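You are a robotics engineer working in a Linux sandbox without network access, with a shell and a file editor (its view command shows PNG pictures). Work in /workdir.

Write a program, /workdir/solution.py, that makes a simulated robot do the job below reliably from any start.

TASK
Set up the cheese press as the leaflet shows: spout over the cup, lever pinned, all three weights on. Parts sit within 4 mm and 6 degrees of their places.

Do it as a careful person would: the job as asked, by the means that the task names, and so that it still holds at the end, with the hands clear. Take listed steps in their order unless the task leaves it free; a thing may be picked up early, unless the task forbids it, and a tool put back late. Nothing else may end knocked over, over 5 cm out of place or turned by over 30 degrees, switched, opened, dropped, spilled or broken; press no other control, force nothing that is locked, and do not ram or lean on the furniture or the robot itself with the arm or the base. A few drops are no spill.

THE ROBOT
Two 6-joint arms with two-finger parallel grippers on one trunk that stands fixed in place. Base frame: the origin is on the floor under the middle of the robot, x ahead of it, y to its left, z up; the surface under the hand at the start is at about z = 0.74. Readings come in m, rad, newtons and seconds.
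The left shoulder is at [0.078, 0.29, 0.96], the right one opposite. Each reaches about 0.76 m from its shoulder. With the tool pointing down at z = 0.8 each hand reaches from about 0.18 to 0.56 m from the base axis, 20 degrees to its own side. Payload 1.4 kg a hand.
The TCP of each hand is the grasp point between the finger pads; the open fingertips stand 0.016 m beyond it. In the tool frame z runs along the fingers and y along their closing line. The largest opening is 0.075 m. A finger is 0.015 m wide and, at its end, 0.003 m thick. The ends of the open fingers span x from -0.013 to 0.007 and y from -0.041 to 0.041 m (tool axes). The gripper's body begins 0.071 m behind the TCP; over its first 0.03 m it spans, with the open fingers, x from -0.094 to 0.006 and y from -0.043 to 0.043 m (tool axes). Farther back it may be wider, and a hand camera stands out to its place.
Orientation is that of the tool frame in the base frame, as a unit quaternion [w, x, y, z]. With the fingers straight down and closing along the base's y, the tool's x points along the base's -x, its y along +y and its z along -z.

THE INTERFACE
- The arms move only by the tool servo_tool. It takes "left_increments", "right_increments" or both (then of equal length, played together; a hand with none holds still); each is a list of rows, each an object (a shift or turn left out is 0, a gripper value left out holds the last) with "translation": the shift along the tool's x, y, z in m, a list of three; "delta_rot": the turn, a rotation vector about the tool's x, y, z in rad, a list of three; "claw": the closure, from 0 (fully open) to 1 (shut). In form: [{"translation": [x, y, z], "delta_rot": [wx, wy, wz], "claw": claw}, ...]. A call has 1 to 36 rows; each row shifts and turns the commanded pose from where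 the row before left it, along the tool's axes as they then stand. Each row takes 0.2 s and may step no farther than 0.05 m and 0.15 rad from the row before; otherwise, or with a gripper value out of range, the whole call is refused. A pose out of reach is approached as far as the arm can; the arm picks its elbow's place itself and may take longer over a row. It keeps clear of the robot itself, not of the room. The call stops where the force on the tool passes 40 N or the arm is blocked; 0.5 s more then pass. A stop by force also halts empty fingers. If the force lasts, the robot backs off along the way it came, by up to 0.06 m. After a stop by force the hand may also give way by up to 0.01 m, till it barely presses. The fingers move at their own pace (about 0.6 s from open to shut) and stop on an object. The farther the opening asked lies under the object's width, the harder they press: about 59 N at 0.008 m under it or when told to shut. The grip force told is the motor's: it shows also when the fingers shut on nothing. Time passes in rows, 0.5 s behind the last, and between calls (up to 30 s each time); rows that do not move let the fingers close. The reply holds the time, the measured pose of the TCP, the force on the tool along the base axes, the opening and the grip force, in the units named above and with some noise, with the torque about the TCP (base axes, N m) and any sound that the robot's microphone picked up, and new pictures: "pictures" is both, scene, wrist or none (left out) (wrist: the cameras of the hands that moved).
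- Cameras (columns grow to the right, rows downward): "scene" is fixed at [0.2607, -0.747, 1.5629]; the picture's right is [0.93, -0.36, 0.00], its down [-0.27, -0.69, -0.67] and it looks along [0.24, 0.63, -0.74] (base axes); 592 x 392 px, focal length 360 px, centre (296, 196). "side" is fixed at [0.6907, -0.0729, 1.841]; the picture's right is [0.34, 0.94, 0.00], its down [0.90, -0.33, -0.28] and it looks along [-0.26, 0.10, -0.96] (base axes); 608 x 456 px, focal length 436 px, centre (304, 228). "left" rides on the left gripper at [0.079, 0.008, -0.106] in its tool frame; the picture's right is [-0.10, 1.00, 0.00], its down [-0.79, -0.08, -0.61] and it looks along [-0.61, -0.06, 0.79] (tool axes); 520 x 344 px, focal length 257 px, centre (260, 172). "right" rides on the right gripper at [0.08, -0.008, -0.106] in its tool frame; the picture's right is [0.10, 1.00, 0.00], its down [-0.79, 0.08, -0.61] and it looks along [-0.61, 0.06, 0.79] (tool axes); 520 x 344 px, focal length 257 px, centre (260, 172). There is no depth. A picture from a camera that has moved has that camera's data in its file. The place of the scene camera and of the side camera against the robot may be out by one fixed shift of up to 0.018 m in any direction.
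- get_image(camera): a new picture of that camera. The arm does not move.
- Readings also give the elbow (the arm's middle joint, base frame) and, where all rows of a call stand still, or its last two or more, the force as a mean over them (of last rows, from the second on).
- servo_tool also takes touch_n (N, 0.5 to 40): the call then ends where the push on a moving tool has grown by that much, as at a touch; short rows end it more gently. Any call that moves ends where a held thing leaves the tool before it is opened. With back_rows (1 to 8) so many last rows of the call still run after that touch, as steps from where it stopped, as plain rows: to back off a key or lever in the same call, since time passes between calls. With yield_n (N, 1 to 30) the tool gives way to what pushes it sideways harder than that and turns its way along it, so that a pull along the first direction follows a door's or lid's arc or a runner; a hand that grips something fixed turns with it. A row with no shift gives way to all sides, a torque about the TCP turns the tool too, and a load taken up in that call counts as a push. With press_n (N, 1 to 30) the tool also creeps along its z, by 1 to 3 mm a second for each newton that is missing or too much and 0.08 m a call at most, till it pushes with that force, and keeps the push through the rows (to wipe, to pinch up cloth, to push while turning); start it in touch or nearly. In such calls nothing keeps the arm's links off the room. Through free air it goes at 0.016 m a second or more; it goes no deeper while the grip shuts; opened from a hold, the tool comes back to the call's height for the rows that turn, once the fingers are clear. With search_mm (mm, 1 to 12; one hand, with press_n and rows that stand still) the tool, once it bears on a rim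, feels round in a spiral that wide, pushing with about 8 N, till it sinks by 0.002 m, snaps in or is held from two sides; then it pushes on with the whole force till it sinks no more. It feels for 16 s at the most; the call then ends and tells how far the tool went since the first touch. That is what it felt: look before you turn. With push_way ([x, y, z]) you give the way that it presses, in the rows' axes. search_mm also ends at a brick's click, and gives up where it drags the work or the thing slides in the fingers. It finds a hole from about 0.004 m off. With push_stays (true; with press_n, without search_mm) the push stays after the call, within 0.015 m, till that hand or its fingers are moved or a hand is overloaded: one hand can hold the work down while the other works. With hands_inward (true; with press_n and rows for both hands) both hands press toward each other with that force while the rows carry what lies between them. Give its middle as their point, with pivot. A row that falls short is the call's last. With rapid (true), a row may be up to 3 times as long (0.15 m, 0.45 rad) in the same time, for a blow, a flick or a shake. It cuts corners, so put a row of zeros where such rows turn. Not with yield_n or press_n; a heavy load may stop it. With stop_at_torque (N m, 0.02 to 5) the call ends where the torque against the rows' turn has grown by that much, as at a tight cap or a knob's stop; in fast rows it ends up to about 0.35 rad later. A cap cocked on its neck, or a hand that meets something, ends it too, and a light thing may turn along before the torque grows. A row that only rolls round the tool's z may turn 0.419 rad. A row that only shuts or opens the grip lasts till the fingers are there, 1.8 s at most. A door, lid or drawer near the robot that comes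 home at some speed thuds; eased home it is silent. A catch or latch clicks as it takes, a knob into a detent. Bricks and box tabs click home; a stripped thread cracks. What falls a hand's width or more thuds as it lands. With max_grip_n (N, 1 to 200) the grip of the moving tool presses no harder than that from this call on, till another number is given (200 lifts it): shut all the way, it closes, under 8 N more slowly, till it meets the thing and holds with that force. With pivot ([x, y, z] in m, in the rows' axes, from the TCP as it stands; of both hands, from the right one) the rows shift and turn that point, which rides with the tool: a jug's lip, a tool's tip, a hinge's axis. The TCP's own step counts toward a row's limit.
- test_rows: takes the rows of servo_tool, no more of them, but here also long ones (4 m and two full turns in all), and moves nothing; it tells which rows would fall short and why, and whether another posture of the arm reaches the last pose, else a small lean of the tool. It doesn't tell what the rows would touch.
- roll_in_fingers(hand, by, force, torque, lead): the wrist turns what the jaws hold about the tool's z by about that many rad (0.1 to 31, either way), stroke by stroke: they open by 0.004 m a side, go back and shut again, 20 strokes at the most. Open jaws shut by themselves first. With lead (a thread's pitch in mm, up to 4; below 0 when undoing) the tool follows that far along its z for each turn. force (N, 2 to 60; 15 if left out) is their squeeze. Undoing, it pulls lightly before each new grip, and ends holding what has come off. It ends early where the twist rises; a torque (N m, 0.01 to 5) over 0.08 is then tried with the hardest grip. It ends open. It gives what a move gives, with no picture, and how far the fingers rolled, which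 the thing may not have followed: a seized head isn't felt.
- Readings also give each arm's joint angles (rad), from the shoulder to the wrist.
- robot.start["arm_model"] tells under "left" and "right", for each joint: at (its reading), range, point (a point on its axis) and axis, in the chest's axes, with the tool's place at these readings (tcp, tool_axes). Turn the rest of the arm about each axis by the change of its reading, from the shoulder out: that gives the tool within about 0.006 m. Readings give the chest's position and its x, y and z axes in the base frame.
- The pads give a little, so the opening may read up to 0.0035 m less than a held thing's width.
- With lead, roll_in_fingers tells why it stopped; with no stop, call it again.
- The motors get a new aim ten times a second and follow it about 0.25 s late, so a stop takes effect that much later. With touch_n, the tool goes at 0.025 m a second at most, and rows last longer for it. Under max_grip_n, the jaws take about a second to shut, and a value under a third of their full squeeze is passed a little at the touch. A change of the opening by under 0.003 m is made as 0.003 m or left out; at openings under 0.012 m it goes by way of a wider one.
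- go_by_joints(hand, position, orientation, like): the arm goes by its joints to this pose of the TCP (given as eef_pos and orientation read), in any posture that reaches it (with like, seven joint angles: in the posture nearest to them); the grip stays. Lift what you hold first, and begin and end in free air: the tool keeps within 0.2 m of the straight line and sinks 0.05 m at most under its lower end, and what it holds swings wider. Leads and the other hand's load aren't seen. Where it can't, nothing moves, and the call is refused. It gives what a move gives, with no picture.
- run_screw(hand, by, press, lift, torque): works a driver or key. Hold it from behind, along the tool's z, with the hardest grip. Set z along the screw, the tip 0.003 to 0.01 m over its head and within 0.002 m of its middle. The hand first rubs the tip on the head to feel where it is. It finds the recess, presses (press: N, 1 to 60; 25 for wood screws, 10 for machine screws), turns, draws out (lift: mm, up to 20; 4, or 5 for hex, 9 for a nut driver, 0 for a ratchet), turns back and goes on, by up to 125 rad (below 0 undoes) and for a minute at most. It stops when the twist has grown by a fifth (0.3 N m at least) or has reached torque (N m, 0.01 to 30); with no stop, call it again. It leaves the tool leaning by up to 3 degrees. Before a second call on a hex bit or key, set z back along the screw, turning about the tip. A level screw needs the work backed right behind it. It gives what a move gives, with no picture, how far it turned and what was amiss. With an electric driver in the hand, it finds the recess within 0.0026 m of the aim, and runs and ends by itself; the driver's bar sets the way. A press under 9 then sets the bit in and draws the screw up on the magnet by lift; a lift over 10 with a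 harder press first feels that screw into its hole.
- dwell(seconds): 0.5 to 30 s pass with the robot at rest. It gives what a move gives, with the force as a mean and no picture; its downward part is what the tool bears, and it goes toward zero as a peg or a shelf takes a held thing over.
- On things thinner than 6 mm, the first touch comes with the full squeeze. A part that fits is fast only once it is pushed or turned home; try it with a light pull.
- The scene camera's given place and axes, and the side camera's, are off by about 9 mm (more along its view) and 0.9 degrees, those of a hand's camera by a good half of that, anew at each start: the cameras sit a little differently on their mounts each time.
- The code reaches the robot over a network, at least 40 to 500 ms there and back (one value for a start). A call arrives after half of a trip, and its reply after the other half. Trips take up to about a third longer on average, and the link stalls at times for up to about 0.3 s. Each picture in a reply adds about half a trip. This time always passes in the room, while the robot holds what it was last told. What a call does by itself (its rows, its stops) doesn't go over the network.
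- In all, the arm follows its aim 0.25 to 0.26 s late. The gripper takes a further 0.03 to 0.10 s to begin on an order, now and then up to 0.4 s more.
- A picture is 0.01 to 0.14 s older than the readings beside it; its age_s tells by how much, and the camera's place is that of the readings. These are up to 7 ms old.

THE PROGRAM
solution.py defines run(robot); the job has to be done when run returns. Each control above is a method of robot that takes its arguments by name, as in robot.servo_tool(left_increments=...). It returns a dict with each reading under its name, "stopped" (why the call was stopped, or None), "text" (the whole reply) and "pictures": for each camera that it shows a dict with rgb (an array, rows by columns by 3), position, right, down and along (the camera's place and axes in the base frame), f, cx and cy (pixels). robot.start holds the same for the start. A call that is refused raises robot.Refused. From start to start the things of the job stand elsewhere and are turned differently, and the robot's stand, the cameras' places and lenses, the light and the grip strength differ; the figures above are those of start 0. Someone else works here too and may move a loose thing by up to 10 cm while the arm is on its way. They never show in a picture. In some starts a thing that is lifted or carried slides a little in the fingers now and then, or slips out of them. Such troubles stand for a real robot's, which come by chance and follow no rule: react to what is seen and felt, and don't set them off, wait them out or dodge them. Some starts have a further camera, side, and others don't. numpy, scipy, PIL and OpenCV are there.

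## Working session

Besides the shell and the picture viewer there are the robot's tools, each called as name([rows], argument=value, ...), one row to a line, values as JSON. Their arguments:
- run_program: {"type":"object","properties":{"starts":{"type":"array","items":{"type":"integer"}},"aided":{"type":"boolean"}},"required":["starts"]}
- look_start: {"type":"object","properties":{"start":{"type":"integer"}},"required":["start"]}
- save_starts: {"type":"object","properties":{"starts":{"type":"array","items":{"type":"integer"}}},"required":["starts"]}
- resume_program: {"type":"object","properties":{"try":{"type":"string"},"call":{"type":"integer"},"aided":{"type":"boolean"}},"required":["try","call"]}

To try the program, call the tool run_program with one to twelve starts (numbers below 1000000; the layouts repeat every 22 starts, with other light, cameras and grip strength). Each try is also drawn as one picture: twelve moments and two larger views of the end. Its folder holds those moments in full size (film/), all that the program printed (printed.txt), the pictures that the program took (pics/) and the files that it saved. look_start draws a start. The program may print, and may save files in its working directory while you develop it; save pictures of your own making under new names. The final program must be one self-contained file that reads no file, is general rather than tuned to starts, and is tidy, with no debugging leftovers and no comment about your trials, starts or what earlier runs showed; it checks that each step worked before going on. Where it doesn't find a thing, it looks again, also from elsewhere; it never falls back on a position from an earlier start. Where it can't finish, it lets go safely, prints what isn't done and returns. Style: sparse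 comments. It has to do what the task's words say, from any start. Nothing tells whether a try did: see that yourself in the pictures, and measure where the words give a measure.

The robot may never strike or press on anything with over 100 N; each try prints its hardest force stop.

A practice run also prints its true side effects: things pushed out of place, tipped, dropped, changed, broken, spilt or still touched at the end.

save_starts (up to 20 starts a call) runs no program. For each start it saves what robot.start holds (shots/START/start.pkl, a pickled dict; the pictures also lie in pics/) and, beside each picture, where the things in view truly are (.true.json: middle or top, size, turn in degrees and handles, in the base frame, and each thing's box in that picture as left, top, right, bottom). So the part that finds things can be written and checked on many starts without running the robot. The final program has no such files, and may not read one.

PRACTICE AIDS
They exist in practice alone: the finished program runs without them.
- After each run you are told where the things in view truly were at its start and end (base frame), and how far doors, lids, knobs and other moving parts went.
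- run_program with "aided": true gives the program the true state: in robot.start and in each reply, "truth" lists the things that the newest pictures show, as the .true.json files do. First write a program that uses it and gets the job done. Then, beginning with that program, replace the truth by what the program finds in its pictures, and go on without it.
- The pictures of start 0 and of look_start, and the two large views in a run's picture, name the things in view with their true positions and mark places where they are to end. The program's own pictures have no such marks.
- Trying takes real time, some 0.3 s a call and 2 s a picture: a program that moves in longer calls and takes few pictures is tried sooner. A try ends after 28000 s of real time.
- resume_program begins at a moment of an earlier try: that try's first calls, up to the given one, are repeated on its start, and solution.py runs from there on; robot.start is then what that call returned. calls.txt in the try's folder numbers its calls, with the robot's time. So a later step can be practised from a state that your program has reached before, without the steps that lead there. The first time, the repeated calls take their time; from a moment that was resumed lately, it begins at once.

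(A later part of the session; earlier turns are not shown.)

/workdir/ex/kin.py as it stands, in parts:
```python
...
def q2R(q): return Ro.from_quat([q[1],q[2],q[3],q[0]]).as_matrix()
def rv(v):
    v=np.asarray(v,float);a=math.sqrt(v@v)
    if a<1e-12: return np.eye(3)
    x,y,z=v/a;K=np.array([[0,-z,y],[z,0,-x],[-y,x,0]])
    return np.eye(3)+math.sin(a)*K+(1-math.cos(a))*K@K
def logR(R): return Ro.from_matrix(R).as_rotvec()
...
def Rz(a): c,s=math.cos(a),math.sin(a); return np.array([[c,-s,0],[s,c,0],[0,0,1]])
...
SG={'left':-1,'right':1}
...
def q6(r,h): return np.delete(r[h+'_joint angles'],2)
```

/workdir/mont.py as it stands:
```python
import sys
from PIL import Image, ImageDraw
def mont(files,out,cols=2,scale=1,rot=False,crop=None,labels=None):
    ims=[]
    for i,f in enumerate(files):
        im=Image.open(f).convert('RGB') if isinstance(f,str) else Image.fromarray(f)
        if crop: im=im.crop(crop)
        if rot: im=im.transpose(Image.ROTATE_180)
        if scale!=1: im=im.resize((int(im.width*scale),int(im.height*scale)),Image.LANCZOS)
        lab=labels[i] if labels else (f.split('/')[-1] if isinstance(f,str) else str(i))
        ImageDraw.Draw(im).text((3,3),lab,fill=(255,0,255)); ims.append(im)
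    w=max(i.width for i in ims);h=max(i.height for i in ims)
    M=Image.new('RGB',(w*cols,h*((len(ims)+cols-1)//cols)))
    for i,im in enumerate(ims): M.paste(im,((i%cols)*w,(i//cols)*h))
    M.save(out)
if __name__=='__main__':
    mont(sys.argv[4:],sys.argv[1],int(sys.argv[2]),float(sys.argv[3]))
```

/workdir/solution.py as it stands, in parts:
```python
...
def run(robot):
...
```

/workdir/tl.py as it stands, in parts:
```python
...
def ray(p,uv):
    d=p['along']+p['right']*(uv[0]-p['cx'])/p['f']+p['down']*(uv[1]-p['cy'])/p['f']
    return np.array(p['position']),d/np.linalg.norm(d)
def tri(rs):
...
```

View /workdir/v/a.png

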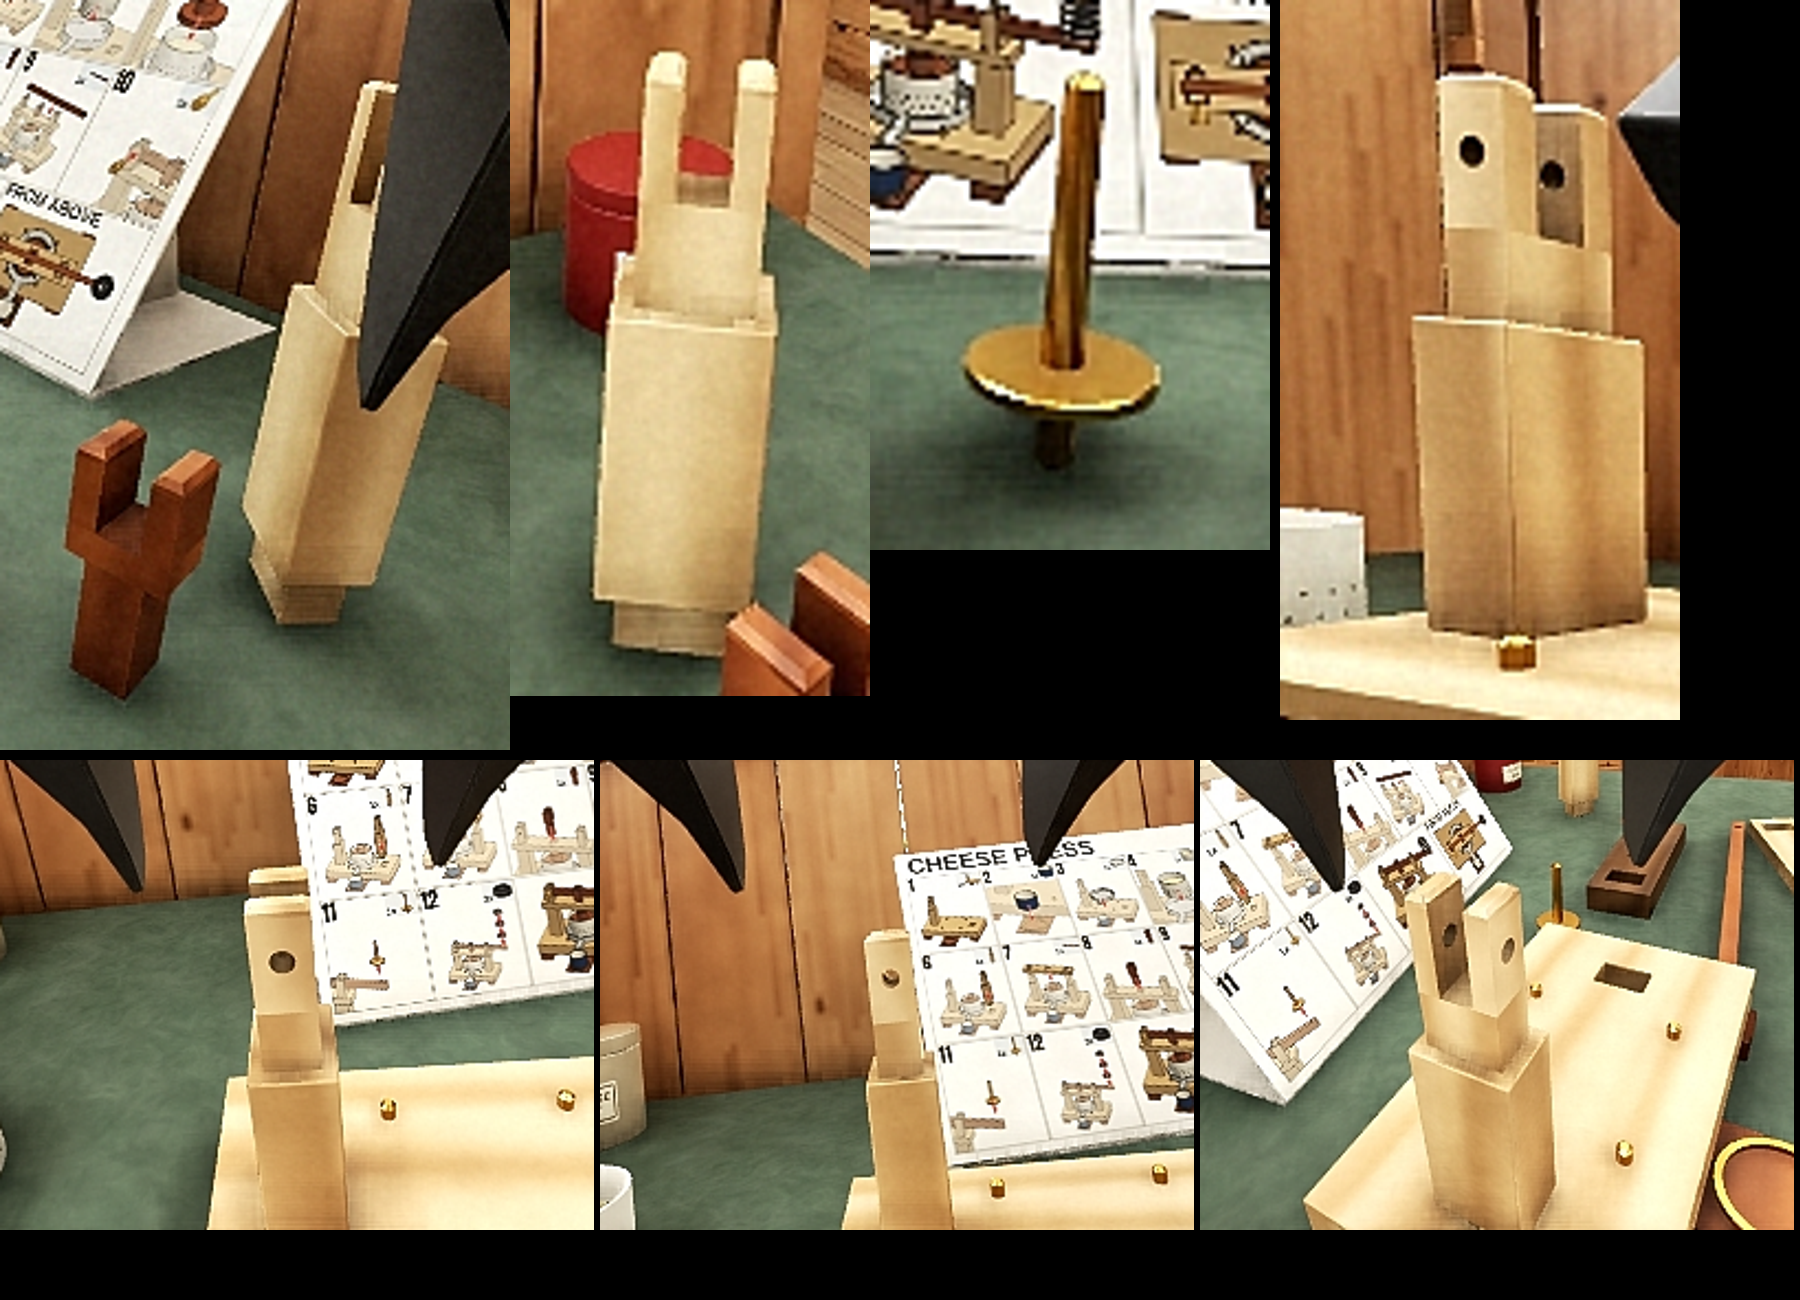

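```bash
cd /workdir; mkdir -p src; cat > ex/eng.py <<'E'
import cv2
def pose(p=(0,0,0),R=None):
    T=np.eye(4);T[:3,3]=p
    if R is not None: T[:3,:3]=R
    return T
def inv(T): return pose(-T[:3,:3].T@T[:3,3],T[:3,:3].T)
def app(T,P): return P@T[:3,:3].T+T[:3,3]
AX={'z':np.eye(3),'y':np.array([[0,1,0],[0,0,1],[1,0,0.]]),'x':np.array([[0,0,1],[1,0,0],[0,1,0.]])}
class Box:
    def __init__(s,x,y,z,cut=False,top=0,n=None):
        b=np.array([(-v,v) if np.isscalar(v) else v for v in (x,y,z)],float)*1e-3
        s.lo,s.hi,s.cut,s.top=b[:,0],b[:,1],cut,top*1e-3
        s.N=np.r_[np.eye(3),-np.eye(3)];s.d=np.r_[s.hi,-s.lo]
    def edges(s,ref,step):
        out=[]
        for a in range(3):
            b,c=(a+1)%3,(a+2)%3;n=max(2,int((ref.hi[a]-ref.lo[a])/step))
            t=s.lo[a]+(s.hi[a]-s.lo[a])*(np.arange(n)+.5)/n
            for sb in(-1,1):
                for sc in(-1,1):
                    P=np.zeros((n,3));P[:,a]=t;P[:,b]=(s.hi if sb>0 else s.lo)[b];P[:,c]=(s.hi if sc>0 else s.lo)[c]
                    if s.top and a!=2: 
                        P[P[:,2]>s.hi[2]-1e-9,2]-=s.top
                    I=np.eye(3);out.append(np.c_[P,np.tile(np.r_[I[a],sb*I[b],sc*I[c]],(n,1))])
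        return np.concatenate(out)
class Cyl:
    def __init__(s,r,z,c=(0,0),axis='z',cut=False,sides=0,phase=0,rims=True):
        s.r=r*1e-3;s.z=np.array((-z,z) if np.isscalar(z) else z,float)*1e-3;s.c=np.array([c[0],c[1],0])*1e-3;s.M=AX[axis];s.cut=cut;s.sides=sides;s.phase=phase;s.rims=rims
        k=sides or 20;a=phase+np.arange(k)*2*np.pi/k
        N=np.r_[np.c_[np.cos(a),np.sin(a),0*a],[[0,0,1],[0,0,-1]]]
        s.d=np.r_[np.full(k,s.r*(1 if sides or cut else math.cos(np.pi/k))),s.z[1],-s.z[0]]+N@s.c;s.N=N@s.M.T
    def edges(s,ref,step):
        out=[]
        if s.sides:
            k=s.sides;w=math.tan(np.pi/k)
            for i in range(k):
                a=s.phase+i*2*np.pi/k;n1=np.array([math.cos(a),math.sin(a),0]);t=np.array([-n1[1],n1[0],0]);n2=Rz(2*np.pi/k)@n1
                n=max(2,int(2*w*ref.r/step));u=(np.arange(n)+.5)/n*2-1
                for z,sz in zip(s.z,(-1,1)): out.append(np.c_[s.c+s.r*(n1+np.outer(u*w,t))+[0,0,z],np.tile(np.r_[t,n1,0,0,sz],(n,1))])
                n=max(2,int(np.ptp(ref.z)/step));u=(np.arange(n)+.5)/n
                out.append(np.c_[s.c+s.r*(n1+w*t)+np.outer(s.z[0]+u*np.ptp(s.z),[0,0,1]),np.tile(np.r_[0,0,1,n1,n2],(n,1))])
        elif s.rims:
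            n=max(12,int(2*np.pi*ref.r/step));a=np.arange(n)*2*np.pi/n;o=0*a;nr=np.c_[np.cos(a),np.sin(a),o]
            for z,sz in zip(s.z,(-1,1)): out.append(np.c_[s.c+s.r*nr+[0,0,z],-nr[:,1],nr[:,0],o,nr,o,o,o+sz])
        if not out: return np.zeros((0,12))
        return (np.concatenate(out).reshape(-1,4,3)@s.M.T).reshape(-1,12)
    def outline(s,ref,step,eye):
        if s.sides or s.cut: return np.zeros((0,12))
        e=s.M.T@eye-s.c;D=max(math.hypot(e[0],e[1]),1e-6);a0=math.atan2(e[1],e[0]);da=math.acos(min(1,s.r/D))
        n=max(2,int(np.ptp(ref.z)/step));u=(np.arange(n)+.5)/n;out=[]
        for a in(a0-da,a0+da):
            nr=np.array([math.cos(a),math.sin(a),0])
            out.append(np.c_[s.c+s.r*nr+np.outer(s.z[0]+u*np.ptp(s.z),[0,0,1]),np.tile(np.r_[0,0,1,nr,nr],(n,1))])
        return (np.concatenate(out).reshape(-1,4,3)@s.M.T).reshape(-1,12)
class Shape:
    def __init__(s,prims,ref=None,step=0.003):
        s.prims=prims;s.ref=ref or s;s.step=step
        s.N=np.concatenate([p.N for p in prims]);s.d=np.concatenate([p.d for p in prims]);s.at=np.cumsum([0]+[len(p.d) for p in prims])[:-1]
        s.cut=np.array([p.cut for p in prims])
        E=np.concatenate([p.edges(q,step) for p,q in zip(prims,s.ref.prims)])
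        if ref is None:
            P,n1,n2=E[:,:3],E[:,6:9],E[:,9:];flat=np.abs((n1*n2).sum(1))>0.1
            top=np.concatenate([np.full(len(p.edges(p,step)),getattr(p,'top',0)) for p in prims])
            P=P+np.outer(top*((n1[:,2]>.5)|(n2[:,2]>.5)),[0,0,1])
            cnt=sum(s.inside(P+4e-4*(a*n1+b*n2)).astype(int) for a in(-1,1) for b in(-1,1))
            s.keep=(cnt==1)|(cnt==3)|flat&(cnt>0);s.concave=(cnt==3)[s.keep]&~flat[s.keep]
            _,first=np.unique(np.round(E[s.keep][:,:3]/5e-4),axis=0,return_index=True)
            s.keep=np.flatnonzero(s.keep)[first];s.concave=s.concave[first]
        s.E=E[s.ref.keep]
    def inside(s,P):
        I=np.maximum.reduceat(P@s.N.T-s.d,s.at,axis=1)<0
        return I[:,~s.cut].any(1)&~I[:,s.cut].any(1)
    def blocked(s,P,eye,skip=0.002):
        D=eye-P;L=np.linalg.norm(D,axis=1,keepdims=True);D=D/L
        den=D@s.N.T;num=s.d-P@s.N.T-np.where(np.repeat(s.cut,np.diff(np.r_[s.at,len(s.d)])),-2e-4,2e-4)
        den=np.where(np.abs(den)<1e-9,1e-9,den);t=num/den
        t0=np.maximum(np.maximum.reduceat(np.where(den<0,t,-9),s.at,axis=1),skip);t1=np.minimum(np.minimum.reduceat(np.where(den>0,t,9),s.at,axis=1),L)
        a0,a1=t0[:,~s.cut],t1[:,~s.cut];hit=a1>a0
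        for c in np.flatnonzero(s.cut): hit&=~((t0[:,c,None]<=a0+1e-4)&(t1[:,c,None]>=a1-1e-4))
        return hit.any(1)
    def samples(s,eye):
        O=[p.outline(q,s.step,eye) for p,q in zip(s.prims,s.ref.prims) if isinstance(p,Cyl)]
        return np.concatenate([s.E]+O)
class Pic:
    def __init__(s,p,name=''):
        s.rgb=p['rgb'];s.f,s.c=p['f'],np.array([p['cx'],p['cy']])-0.5;s.name=name
        U,_,V=np.linalg.svd(np.c_[p['right'],p['down'],p['along']]);s.T0=pose(p['position'],U@V);s.T=s.T0.copy()
        s.img=cv2.GaussianBlur(s.rgb.astype(np.float32),(0,0),0.6);s.mask=None
    def proj(s,Pc): return s.c+s.f*Pc[...,:2]/np.maximum(Pc[...,2:],1e-3)
def visible(pic,objs,k):
    sh,T=objs[k];eye=app(inv(T),pic.T[:3,3]);S=sh.samples(eye);W=app(T,S[:,:3]);Pc=app(inv(pic.T),W);uv=pic.proj(Pc);h,w=pic.rgb.shape[:2]
    ok=(Pc[:,2]>0.03)&(uv[:,0]>3)&(uv[:,0]<w-4)&(uv[:,1]>3)&(uv[:,1]<h-4)
    i=np.flatnonzero(ok)
    if pic.mask is not None: i=i[~pic.mask[uv[i,1].astype(int),uv[i,0].astype(int)]]
    for k2,(s2,T2) in objs.items():
        if len(i): Ti=inv(T2);i=i[~s2.blocked(app(Ti,W[i]),app(Ti,pic.T[:3,3]),0.0015)]
    return S,i
def project(pic,T,S):
    M=inv(pic.T)@T;Pc=app(M,S[:,:3]);uv=pic.proj(Pc);t=pic.proj(Pc+1e-4*S[:,3:6]@M[:3,:3].T)-uv;t/=np.linalg.norm(t,axis=1,keepdims=True)+1e-12
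    return Pc,uv,np.c_[-t[:,1],t[:,0]]
def profiles(pic,uv,n,L,h=0.5):
    d=np.arange(-L-1,L+1.01,h);t=np.c_[n[:,1],-n[:,0]];acc=0
    for o in(-1,0,1):
        X=(uv+o*t)[:,None]+d[None,:,None]*n[:,None];X=X.astype(np.float32)
        acc=acc+cv2.remap(pic.img,X[...,0],X[...,1],cv2.INTER_LINEAR,borderMode=cv2.BORDER_REPLICATE)/3
    k=int(round(1/h));G=(acc[:,2*k:]-acc[:,:-2*k])/2
    return d[k:-k],np.linalg.norm(G,axis=2)
def search(pic,uv,n,L,sig):
    d,G=profiles(pic,uv,n,L)
    pk=(G[:,1:-1]>=G[:,:-2])&(G[:,1:-1]>G[:,2:])
    sc=np.where(pk,np.minimum(G[:,1:-1],25)*np.exp(-.5*(d[1:-1]/sig)**2)*(G[:,1:-1]>5),0);j=sc.argmax(1)+1;r=np.arange(len(j))
    a,b,c=G[r,j-1],G[r,j],G[r,j+1];off=d[j]+0.25*(a-c)/np.minimum(a-2*b+c,-1e-6)
    return off,np.where(sc.max(1)>0,np.minimum(b/15,1),0)
def overlay(pic,objs,scale=2,rot=True,keys=None):
    im=cv2.resize(pic.rgb,None,fx=scale,fy=scale,interpolation=cv2.INTER_CUBIC)
    for k in keys or objs:
        S,i=visible(pic,objs,k)
        if len(i):
            _,uv,_=project(pic,objs[k][1],S[i])
            for u,v in (uv+.5)*scale-.5: cv2.circle(im,(int(u*16),int(v*16)),12,(0,255,255),-1,cv2.LINE_AA,4)
    return np.ascontiguousarray(im[::-1,::-1]) if rot else im
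E
cat > ex/mod.py <<'E'
D0=dict(bx=135,by=85,b0=16,b1=46,px=92,sh=146,nx=12,ny=18,slot=8,sz=172,hz=190,hr=4.5,mx=13,my=19,fx=115,fw=18,fy=85,
 stud=46,studr=3.5,studh=7,seat=-112,seatw=36,seaty=-148,seath=3,ringo=33,ringi=28.5,ringh=6,
 tx=12,ty=18,tz=20,gsh=120,gsz=146,gslot=8,gnx=12,gny=18,
 hx=92,hw=13,hy=19,cw=10,
 pw=9,pz=44,psz=56,pslot=8,
 lh=-151,lv=150,lhr=4.5,lvr=4.5,
 head=26,pinr=4,
 sr=4,stubr=4,sc0=18,sc1=21,scr=20,
 wr=26,wh=15.5,whr=5.5,
 fr=39,fh=12,kr=14,kh=34,
 cr=27,ci=24,ch=34,
 mr=44,mi=40,mh=60,curd=40,
 pr=60,pi=58,ph=20,spw=10,sp0=3,sp1=14,pst=35,spl=100)
def prims(D):
    d=type('D',(),D)
    B=[Box(d.bx,d.by,(d.b0,d.b1)),Box((-d.px-17,-d.px+17),23,(d.b1,d.sh)),Box((-d.px-d.nx,-d.px+d.nx),d.ny,(d.sh,d.sz))]
    B+=[Box((-d.px-d.nx,-d.px+d.nx),y,(d.sz,208),top=2) for y in((-d.ny,-d.slot),(d.slot,d.ny))]
    B+=[Cyl(d.hr,25,(d.hz,-d.px),'y',True),Box((d.px-d.mx,d.px+d.mx),d.my,(d.b0+5,d.b1+1),True)]
    B+=[Box((s*d.fx-d.fw,s*d.fx+d.fw),d.fy,(0,d.b0)) for s in(-1,1)]
    B+=[Cyl(d.studr,(d.b1,d.b1+d.studh),(a*d.stud,b*d.stud),rims=False) for a in(-1,1) for b in(-1,1)]
    B+=[Box(d.seatw,(d.seaty,-70),(0,d.seath)),Cyl(d.ringo,(d.seath,d.ringh),(0,d.seat)),Cyl(d.ringi,(d.seath,d.ringh+1),(0,d.seat),cut=True)]
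    return {'base':B,
     'post':[Box(d.tx,d.ty,(0,d.tz)),Box(17,23,(d.tz,d.gsh)),Box(d.gnx,d.gny,(d.gsh,d.gsz))]+[Box(d.gnx,y,(d.gsz,182),top=2) for y in((-d.gny,-d.gslot),(d.gslot,d.gny))],
     'bar':[Box(118,26,(0,18)),Box(d.cw,d.cw,(-1,19),True)]+[Box((s*d.hx-d.hw,s*d.hx+d.hw),d.hy,(-1,19),True) for s in(-1,1)],
     'plunger':[Box(d.pw,d.pw,(0,d.pz)),Box(11,17,(d.pz,d.psz))]+[Box(11,y,(d.psz,80),top=2) for y in((-17,-d.pslot),(d.pslot,17))],
     'lever':[Box(163,7,(0,20)),Cyl(d.lhr,8,(10,d.lh),'y',True),Cyl(d.lvr,(-1,21),(d.lv,0),cut=True)],
     'pin':[Cyl(9,(-33,-33+d.head),(9,0),'y',sides=6),Cyl(d.pinr,(-33+d.head,33),(9,0),'y')],
     'spindle':[Cyl(d.stubr,(0,d.sc0)),Cyl(d.scr,(d.sc0,d.sc1)),Cyl(d.sr,(d.sc1,80))],
     'weight':[Cyl(d.wr,(0,d.wh)),Cyl(d.whr,(-1,17),cut=True)],
     'follower':[Cyl(d.fr,(0,d.fh)),Cyl(d.kr,(d.fh,d.kh))],
     'cup':[Cyl(d.cr,(0,d.ch)),Cyl(d.ci,(3,40),cut=True)],
     'mold':[Cyl(d.mr,(0,d.mh)),Cyl(d.mi,(d.curd,70),cut=True)],
     'pan':[Cyl(d.pr,(0,d.ph)),Cyl(d.pi,(2,30),cut=True),Box(d.spw,(-d.spl,-58),(d.sp0,d.sp1)),Box(d.spw-1.5,(-110,-50),(d.sp0+1.5,30),True)]+[],
    }
NAME={'cheese press base':'base','guide post':'post','cross bar':'bar','plunger':'plunger','press lever':'lever','pivot pin':'pin','weight spindle':'spindle','iron weight':'weight','follower':'follower','whey cup':'cup','curd mold':'mold','drip pan':'pan'}
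def true_poses(things):
    out={};n=0
    for t in things:
        k=NAME.get(t['name'])
        if not k: continue
        R=Rz(math.radians(t['yaw']));off={'base':[0,-0.0315,0],'pan':[0,-0.02,0]}.get(k,[0,0,0])
        T=pose(np.array(t['centre'])-R@(np.array(off)+[0,0,t['size'][2]/2]),R)
        if abs(T[2,3]-0.74)<0.0011: T[2,3]=0.74
        if k=='weight': k+=str(n);n+=1
        out[k]=T
    return out
E
cat > ex/ov.py <<'E'
for f in('kin','eng','mod'): exec(open(f'/workdir/ex/{f}.py').read())
import pickle
from mont import mont
np.set_printoptions(precision=2,suppress=True,linewidth=170)
L=pickle.load(open('runs/004_start0/log.pkl','rb'))
SH={k:Shape(v) for k,v in prims(D0).items()}
ims=[];lab=[]
for i in (2,11,16,21,28,29,33,42,48):
    r=L[i][1];(c,p),=r['pictures'].items();pic=Pic(p)
    objs={k:(SH[k.rstrip('012')],T) for k,T in true_poses(r['truth']).items()}
    ims.append(overlay(pic,objs,1.2));lab.append(str(i))
mont(ims,'v/a.png',3,labels=lab)
E
python3 ex/ov.py 2>&1 | tail -5 ; PYTHONPATH=. python3 ex/ov.py
```

```text
Traceback (most recent call last):
  File "/workdir/ex/ov.py", line 1, in <module>
    for f in('kin','eng','mod'): exec(open(f'/workdir/ex/{f}.py').read())
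                                 ~~~~^^^^^^^^^^^^^^^^^^^^^^^^^^^^^^^^^^^^
  File "<string>", line 1, in <module>
ModuleNotFoundError: No module named 'cv2'
```

View /workdir/v/a.png

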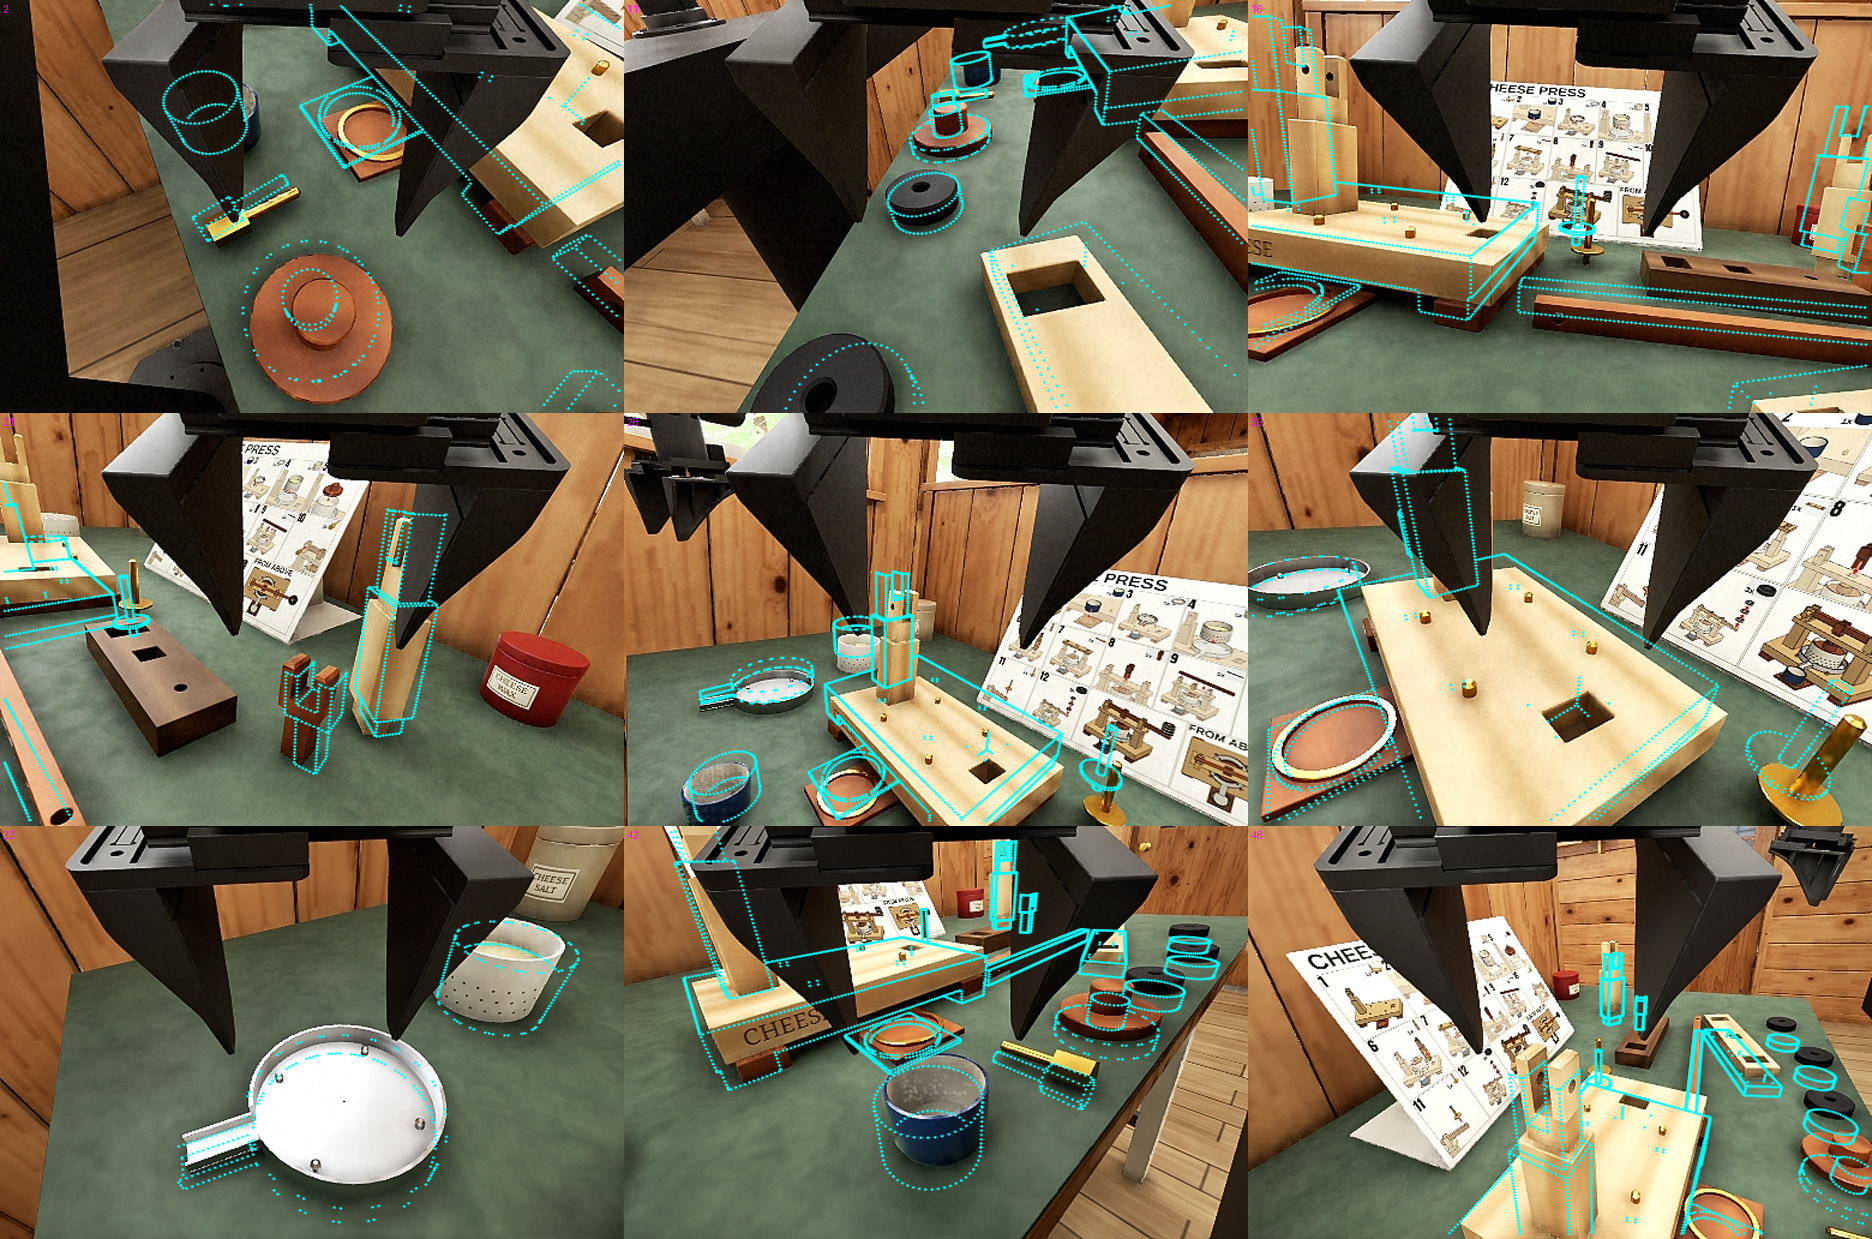

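```bash
cd /workdir; echo $PYTHONPATH; python3 - <<'E'
s=open('ex/eng.py').read()
s=s.replace("""    def edges(s,ref,step):
        out=[]
        for a in range(3):""","""    def sdf(s,P): return (P@s.N.T-s.d).max(1)
    def span(s,P,D,g):
        den=D@s.N.T;den=np.where(np.abs(den)<1e-9,1e-9,den);t=(s.d+g-P@s.N.T)/den
        return np.where(den<0,t,-9).max(1),np.where(den>0,t,9).min(1)
    def edges(s,ref,step):
        out=[]
        for a in range(3):""")
s=s.replace("""    def edges(s,ref,step):
        out=[]
        if s.sides:""","""    def sdf(s,P):
        if s.sides: return Box.sdf(s,P)
        Q=P@s.M-s.c;return np.maximum(np.hypot(Q[:,0],Q[:,1])-s.r,np.maximum(Q[:,2]-s.z[1],s.z[0]-Q[:,2]))
    def span(s,P,D,g):
        if s.sides: return Box.span(s,P,D,g)
        Q=P@s.M-s.c;D=D@s.M;a=D[:,0]**2+D[:,1]**2+1e-12;b=Q[:,0]*D[:,0]+Q[:,1]*D[:,1];c=Q[:,0]**2+Q[:,1]**2-(s.r+g)**2
        q=b*b-a*c;r=np.sqrt(np.maximum(q,0));dz=np.where(np.abs(D[:,2])<1e-9,1e-9,D[:,2]);u,v=(s.z[0]-g-Q[:,2])/dz,(s.z[1]+g-Q[:,2])/dz
        return np.where(q>0,np.maximum((-b-r)/a,np.minimum(u,v)),9),np.minimum((-b+r)/a,np.maximum(u,v))
    def edges(s,ref,step):
        out=[]
        if s.sides:""")
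s=s.replace("I=np.maximum.reduceat(P@s.N.T-s.d,s.at,axis=1)<0","I=np.stack([p.sdf(P) for p in s.prims],1)<0")
a=s.index("        den=D@s.N.T;num");b=s.index("        a0,a1=")
s=s[:a]+"""        t=np.array([p.span(P,D,2e-4 if p.cut else -2e-4) for p in s.prims]);t0=np.maximum(t[:,0].T,skip);t1=np.minimum(t[:,1].T,L)
"""+s[b:]
s+='''
def skew(P):
    K=np.zeros(P.shape[:-1]+(3,3));K[...,0,1]=-P[...,2];K[...,0,2]=P[...,1];K[...,1,2]=-P[...,0];return K-np.swapaxes(K,-1,-2)
def dproj(pic,Pc):
    J=np.zeros((len(Pc),2,3));J[:,0,0]=J[:,1,1]=1;J[:,:,2]=-Pc[:,:2]/Pc[:,2:];return J*(pic.f/Pc[:,2])[:,None,None]
def camjac(pic,Pc):
    return dproj(pic,Pc)@np.concatenate([np.broadcast_to(-np.eye(3),(len(Pc),3,3)),skew(Pc)],2)
def step(T,x): return T@pose(x[:3],rv(x[3:]))
def scoremaps(pic):
    if not hasattr(pic,'maps'):
        gx=cv2.Sobel(pic.img,cv2.CV_32F,1,0)/8;gy=cv2.Sobel(pic.img,cv2.CV_32F,0,1)/8
        xx,yy,xy=(gx*gx).sum(2),(gy*gy).sum(2),(gx*gy).sum(2);M=[]
        for a in np.arange(8)*np.pi/8:
            c,s=math.cos(a),math.sin(a);g=np.sqrt(np.maximum(c*c*xx+s*s*yy+2*c*s*xy,0));o=np.sqrt(np.maximum(s*s*xx+c*c*yy-2*c*s*xy,0))
            M.append(np.clip((g-1.7*o-3)/15,0,1))
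        pic.maps={}
        for r in(1,3,6):
            k=cv2.getStructuringElement(cv2.MORPH_ELLIPSE,(2*r+1,)*2)
            A=np.stack([cv2.GaussianBlur(cv2.dilate(m,k),(0,0),r*.7) for m in M]);A=A-0.7*np.stack([cv2.GaussianBlur(a,(0,0),12) for a in A])
            if pic.mask is not None: A[:,pic.mask]=0.15
            pic.maps[r]=np.pad(A,((0,0),(1,1),(1,1)),constant_values=0.15)
    return pic.maps
def coarse(pic,uv,n,J,w,rng,N=3000,gain=60):
    maps=scoremaps(pic);b=np.round(np.arctan2(n[:,1],n[:,0])/(np.pi/8)).astype(int)%8;h,wd=pic.rgb.shape[:2];w=w/w.sum()
    def sc(X,r):
        U=uv[None]+(X@J.reshape(-1,J.shape[2]).T).reshape(len(X),-1,2)+1.5
        return gain*maps[r][b,np.clip(U[...,1],0,h+1).astype(int),np.clip(U[...,0],0,wd+1).astype(int)]@w-.5*(X*X).sum(1)
    _,sv,V=np.linalg.svd(J.reshape(-1,J.shape[2])/math.sqrt(len(uv)),full_matrices=False)
    X=rng.standard_normal((N,J.shape[2]))*1.1
    for r,px,keep in((6,4,150),(6,3,100),(3,2,60),(3,1.5,40),(1,1,20),(1,.6,10)):
        X=X[np.argsort(-sc(X,r))[:keep]];Y=np.repeat(X,800//keep,0)
        X=np.r_[X,Y+(rng.standard_normal((len(Y),len(sv)))*np.minimum(px/sv,0.5))@V]
    s=sc(X,1);return X[s.argmax()],s.max()
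def gather(pic,objs,keys=None):
    out=[]
    for k in keys or objs:
        S,i=visible(pic,objs,k)
        if len(i)>4:
            Pc,uv,n=project(pic,objs[k][1],S[i]);t=pic.f*0.003/Pc[:,2]
            out.append((k,i,Pc,uv,n,np.minimum(t/3,1)))
    return out
def fitcam(pic,objs,rng,search_first=True):
    if search_first:
        G=gather(pic,objs);Pc,uv,n,w=[np.concatenate([g[j] for g in G]) for j in(2,3,4,5)]
        i=rng.choice(len(uv),min(300,len(uv)),replace=False,p=w/w.sum())
        A=np.zeros((6,6));A[:3,:3]=np.eye(3)*0.006;A[3:,3:]=np.eye(3)*0.045;A[:3,3:]=skew(np.array([0,0,0.066]))*0.045
        x,s=coarse(pic,uv[i],n[i],camjac(pic,Pc[i])@A,np.ones(len(i)),rng,gain=150);pic.T=step(pic.T,A@x)
    for L in(6,4,3,3,2,2):
        G=gather(pic,objs);Pc,uv,n,w=[np.concatenate([g[j] for g in G]) for j in(2,3,4,5)]
        off,c=search(pic,uv,n,L,L*.7);J=(n[:,None]@camjac(pic,Pc))[:,0];x=np.zeros(6)
        for it in range(4):
            W=w*c/(1+((off-J@x)/(L/3))**2)**2;x=np.linalg.solve(J.T@(J*W[:,None])+np.diag([1e4]*3+[400]*3),J.T@(W*off))
        pic.T=step(pic.T,x)
    return (w*c*(np.abs(off-J@x)<1)).sum()/w.sum()
'''
open('ex/eng.py','w').write(s)
s=open('ex/mod.py').read()
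s=s.replace("Cyl(d.hr,25,(d.hz,-d.px),'y',True),","Cyl(d.hr,(-d.ny,-d.slot),(d.hz,-d.px),'y',True),Cyl(d.hr,(d.slot,d.ny),(d.hz,-d.px),'y',True),").replace("d.b1+1)","d.b1)").replace("d.ringh+1","d.ringh").replace("(-1,19)","(0,18)").replace("Cyl(d.lhr,8,","Cyl(d.lhr,7,").replace("(-1,21)","(0,20)").replace("(-1,17)","(0,d.wh)").replace("(3,40)","(3,d.ch)").replace("(d.curd,70)","(d.curd,d.mh)").replace("(2,30)","(2,d.ph)").replace("Box(d.spw-1.5,(-110,-50),(d.sp0+1.5,30),True)","Box(d.spw-1.5,(-d.spl,-50),(d.sp0+1.5,d.ph),True)")
open('ex/mod.py','w').write(s)
E
cat > ex/ba.py <<'E'
for f in('kin','eng','mod'): exec(open(f'/workdir/ex/{f}.py').read())
import pickle,os,sys,json
from mont import mont
np.set_printoptions(precision=2,suppress=True,linewidth=170)
rng=np.random.default_rng(0)
def load(run):
    L=pickle.load(open(f'runs/{run}/log.pkl','rb'));P=[]
    for i,(t,r) in enumerate(L):
        for c,p in r['pictures'].items():
            if c in SG and 'truth' in r:
                pic=Pic(p,f'{run[:3]}:{i}');pic.hand=c;pic.r=r;pic.tp=true_poses(r['truth']);P.append(pic)
    for h in SG:
        Q=[p for p in P if p.hand==h]
        if not Q: continue
        m=np.percentile(np.array([np.ptp(p.img,axis=2)*3+p.img.mean(2) for p in Q]),80,axis=0)<110
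        m=cv2.dilate(cv2.morphologyEx(m.astype(np.uint8),cv2.MORPH_CLOSE,np.ones((25,25))),np.ones((7,7)))>0
        m[315:,70:450]=True
        for p in Q: p.mask=m
    return P
def objs_of(pic,SH): return {k:(SH[k.rstrip('012')],T) for k,T in pic.tp.items()}
if __name__=='__main__':
    P=load('004_start0');SH={k:Shape(v) for k,v in prims(D0).items()}
    P=[p for p in P if int(p.name[4:]) not in(3,4,8,9,0)]
    for p in P:
        q=fitcam(p,objs_of(p,SH),rng)
        Tt=pose(p.r[p.hand+'_eef_pos'],q2R(p.r[p.hand+'_orientation']));E=p.T@inv(p.T0)
        print(p.name,p.hand,'%.2f'%q,'tcp mm',((E@Tt)[:3,3]-Tt[:3,3])*1e3,'deg(tool)',np.degrees(Tt[:3,:3].T@logR(E[:3,:3])),q6(p.r,p.hand))
    pickle.dump({p.name:p.T for p in P},open('ex/cams.pkl','wb'))
    S=[p for p in P if int(p.name[4:]) in(2,11,16,21,28,29,33,42,48)]
    mont([overlay(p,objs_of(p,SH),1.2) for p in S],'v/a.png',3,labels=[p.name for p in S])
E
time python3 ex/ba.py
```

```text
004:2 right 0.60 tcp mm [-5.1   8.63 -0.56] deg(tool) [ 1.24 -3.41 -3.21] [0.94 0.84 1.33 1.14 1.57 0.01]
004:5 right 0.53 tcp mm [-4.04  6.39 -5.97] deg(tool) [-2.66 -2.86 -5.43] [0.94 1.34 0.47 1.5  1.48 0.15]
004:6 right 0.57 tcp mm [-4.88  5.96  4.99] deg(tool) [ 0.67 -3.71 -2.68] [ 0.95  0.5   2.07  0.06  1.42 -0.12]
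004:7 right 0.59 tcp mm [-6.49  4.58 -3.3 ] deg(tool) [ 0.89 -5.33 -3.62] [0.17 0.48 2.22 0.73 1.46 0.19]
004:10 right 0.63 tcp mm [-6.5   2.4  -5.56] deg(tool) [ 2.67 -4.61 -3.57] [ 0.31  0.82  1.67  1.12  1.47 -0.13]
004:11 right 0.63 tcp mm [ 1.96 -0.18 -0.68] deg(tool) [ 4.32  0.56 -4.42] [ 0.29  0.33  2.25  0.74  1.28 -1.33]
004:12 right 0.79 tcp mm [-4.03  9.15 -0.35] deg(tool) [-2.96 -4.06 -3.08] [0.23 0.33 2.25 0.69 1.6  1.04]
004:13 right 0.68 tcp mm [-5.19  2.01  1.47] deg(tool) [ 2.21 -4.29 -3.33] [ 0.26  0.21  2.48  0.32  1.41 -0.09]
004:14 right 0.63 tcp mm [-5.63  1.28  1.3 ] deg(tool) [ 2.2  -4.29 -3.49] [ 0.16  0.3   2.4   0.3   1.41 -0.14]
004:15 right 0.64 tcp mm [-8.92  6.95  5.47] deg(tool) [-0.65 -4.72 -2.34] [0.57 0.35 2.04 0.37 1.78 0.47]
004:16 right 0.59 tcp mm [-9.74  9.28  4.99] deg(tool) [-0.19 -5.22 -1.78] [0.7  0.14 2.41 0.   1.96 0.52]
004:18 right 0.57 tcp mm [-8.94  6.52  2.49] deg(tool) [ 2.3  -5.4  -2.72] [0.37 0.88 1.01 0.91 1.57 0.  ]
004:19 right 0.67 tcp mm [-12.94  10.36   7.2 ] deg(tool) [-0.91 -4.51 -0.85] [0.66 0.37 2.06 0.04 2.16 0.6 ]
004:21 right 0.66 tcp mm [-7.74 -5.75 -0.73] deg(tool) [ 3.68 -1.35 -4.57] [-0.38  0.77  1.19  0.9   1.13 -0.97]
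004:22 right 0.75 tcp mm [-10.14  -4.38   2.99] deg(tool) [ 2.72 -2.45 -4.65] [-0.55  0.23  2.22 -0.01  1.01 -0.56]
004:24 right 0.72 tcp mm [-7.27  3.39  9.16] deg(tool) [-0.98 -2.94 -1.49] [-0.04  0.56  1.23  0.84  1.9   0.51]
004:25 right 0.66 tcp mm [-7.88 -6.21  2.12] deg(tool) [ 2.86 -0.24 -4.36] [-0.62  0.45  1.45  0.76  0.93 -0.85]
004:28 right 0.69 tcp mm [-9.48  7.21  7.2 ] deg(tool) [ 2.09 -4.48 -3.03] [ 0.69 -0.09  2.    0.62  1.55 -0.01]
004:29 right 0.56 tcp mm [-7.55  6.53  4.98] deg(tool) [ 2.41 -4.3  -3.71] [ 0.6   0.81  1.22  0.77  1.51 -0.16]
004:32 left 0.73 tcp mm [-8.06  0.01 -1.2 ] deg(tool) [-2.44 -0.33  1.14] [-0.17  0.79  1.43  1.19  1.57 -0.  ]
004:33 left 0.70 tcp mm [-6.69 -8.12 -3.8 ] deg(tool) [ 0.51 -1.14  1.52] [-0.18  0.29  2.11  0.66  1.72  1.02]
004:34 left 0.66 tcp mm [-4.22  9.12 -2.34] deg(tool) [-1.    1.7   1.25] [-0.14  0.28  2.12  0.65  1.44 -1.01]
004:35 left 0.60 tcp mm [-7.5   0.62 -7.01] deg(tool) [-1.43 -0.63  1.42] [-0.15 -0.05  2.6   0.08  1.58  0.01]
004:37 left 0.70 tcp mm [-6.37  2.34 -4.13] deg(tool) [-1.74  2.04  1.81] [-0.24  0.82  1.16  0.9   1.35 -0.72]
004:38 left 0.75 tcp mm [-5.66 -1.57 -6.54] deg(tool) [-2.4  -0.1   0.52] [-0.19  0.25  2.26 -0.15  1.57 -0.01]
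004:41 left 0.53 tcp mm [-3.46  7.67 -1.72] deg(tool) [-1.92 -1.28  1.22] [0.65 0.68 1.7  1.03 1.57 0.01]
004:42 left 0.56 tcp mm [-2.39  6.66 -4.82] deg(tool) [-1.43  0.06  1.29] [ 0.66 -0.01  2.6   0.13  1.58  0.01]
004:43 left 0.56 tcp mm [-9.39  4.37 -3.62] deg(tool) [-2.15 -1.05  0.87] [0.61 0.95 1.08 1.28 1.57 0.01]
004:44 left 0.51 tcp mm [-2.45  5.31 -9.23] deg(tool) [-1.51  0.08  1.3 ] [ 0.54  0.23  2.2   0.32  1.41 -0.38]
004:46 left 0.67 tcp mm [-9.55  4.03 -3.03] deg(tool) [-0.15 -1.45  1.42] [0.38 0.23 1.58 0.86 1.78 0.38]
004:47 left 0.75 tcp mm [-1.23  6.02 -1.02] deg(tool) [-0.41 -0.47  1.24] [ 0.72 -0.4   2.36  0.4   2.17  0.51]
004:48 left 0.67 tcp mm [-3.94  8.52 -2.51] deg(tool) [-1.81  1.13  2.06] [ 0.16  0.32  1.43  1.02  1.2  -0.76]
004:49 left 0.68 tcp mm [-1.38  9.78 -2.03] deg(tool) [-1.75  0.96  1.62] [ 0.35  0.42  1.27  1.25  1.41 -0.64]
004:50 left 0.66 tcp mm [-13.99   4.54  -5.47] deg(tool) [-0.22 -3.06  1.4 ] [0.6  0.41 1.29 1.24 1.72 0.63]
004:51 left 0.70 tcp mm [-3.39  6.2  -5.22] deg(tool) [-1.42 -0.45  1.69] [ 0.47 -0.4   2.25  0.69  1.57 -0.01]
real	0m15.967s
user	0m19.862s
sys	0m1.011s
```

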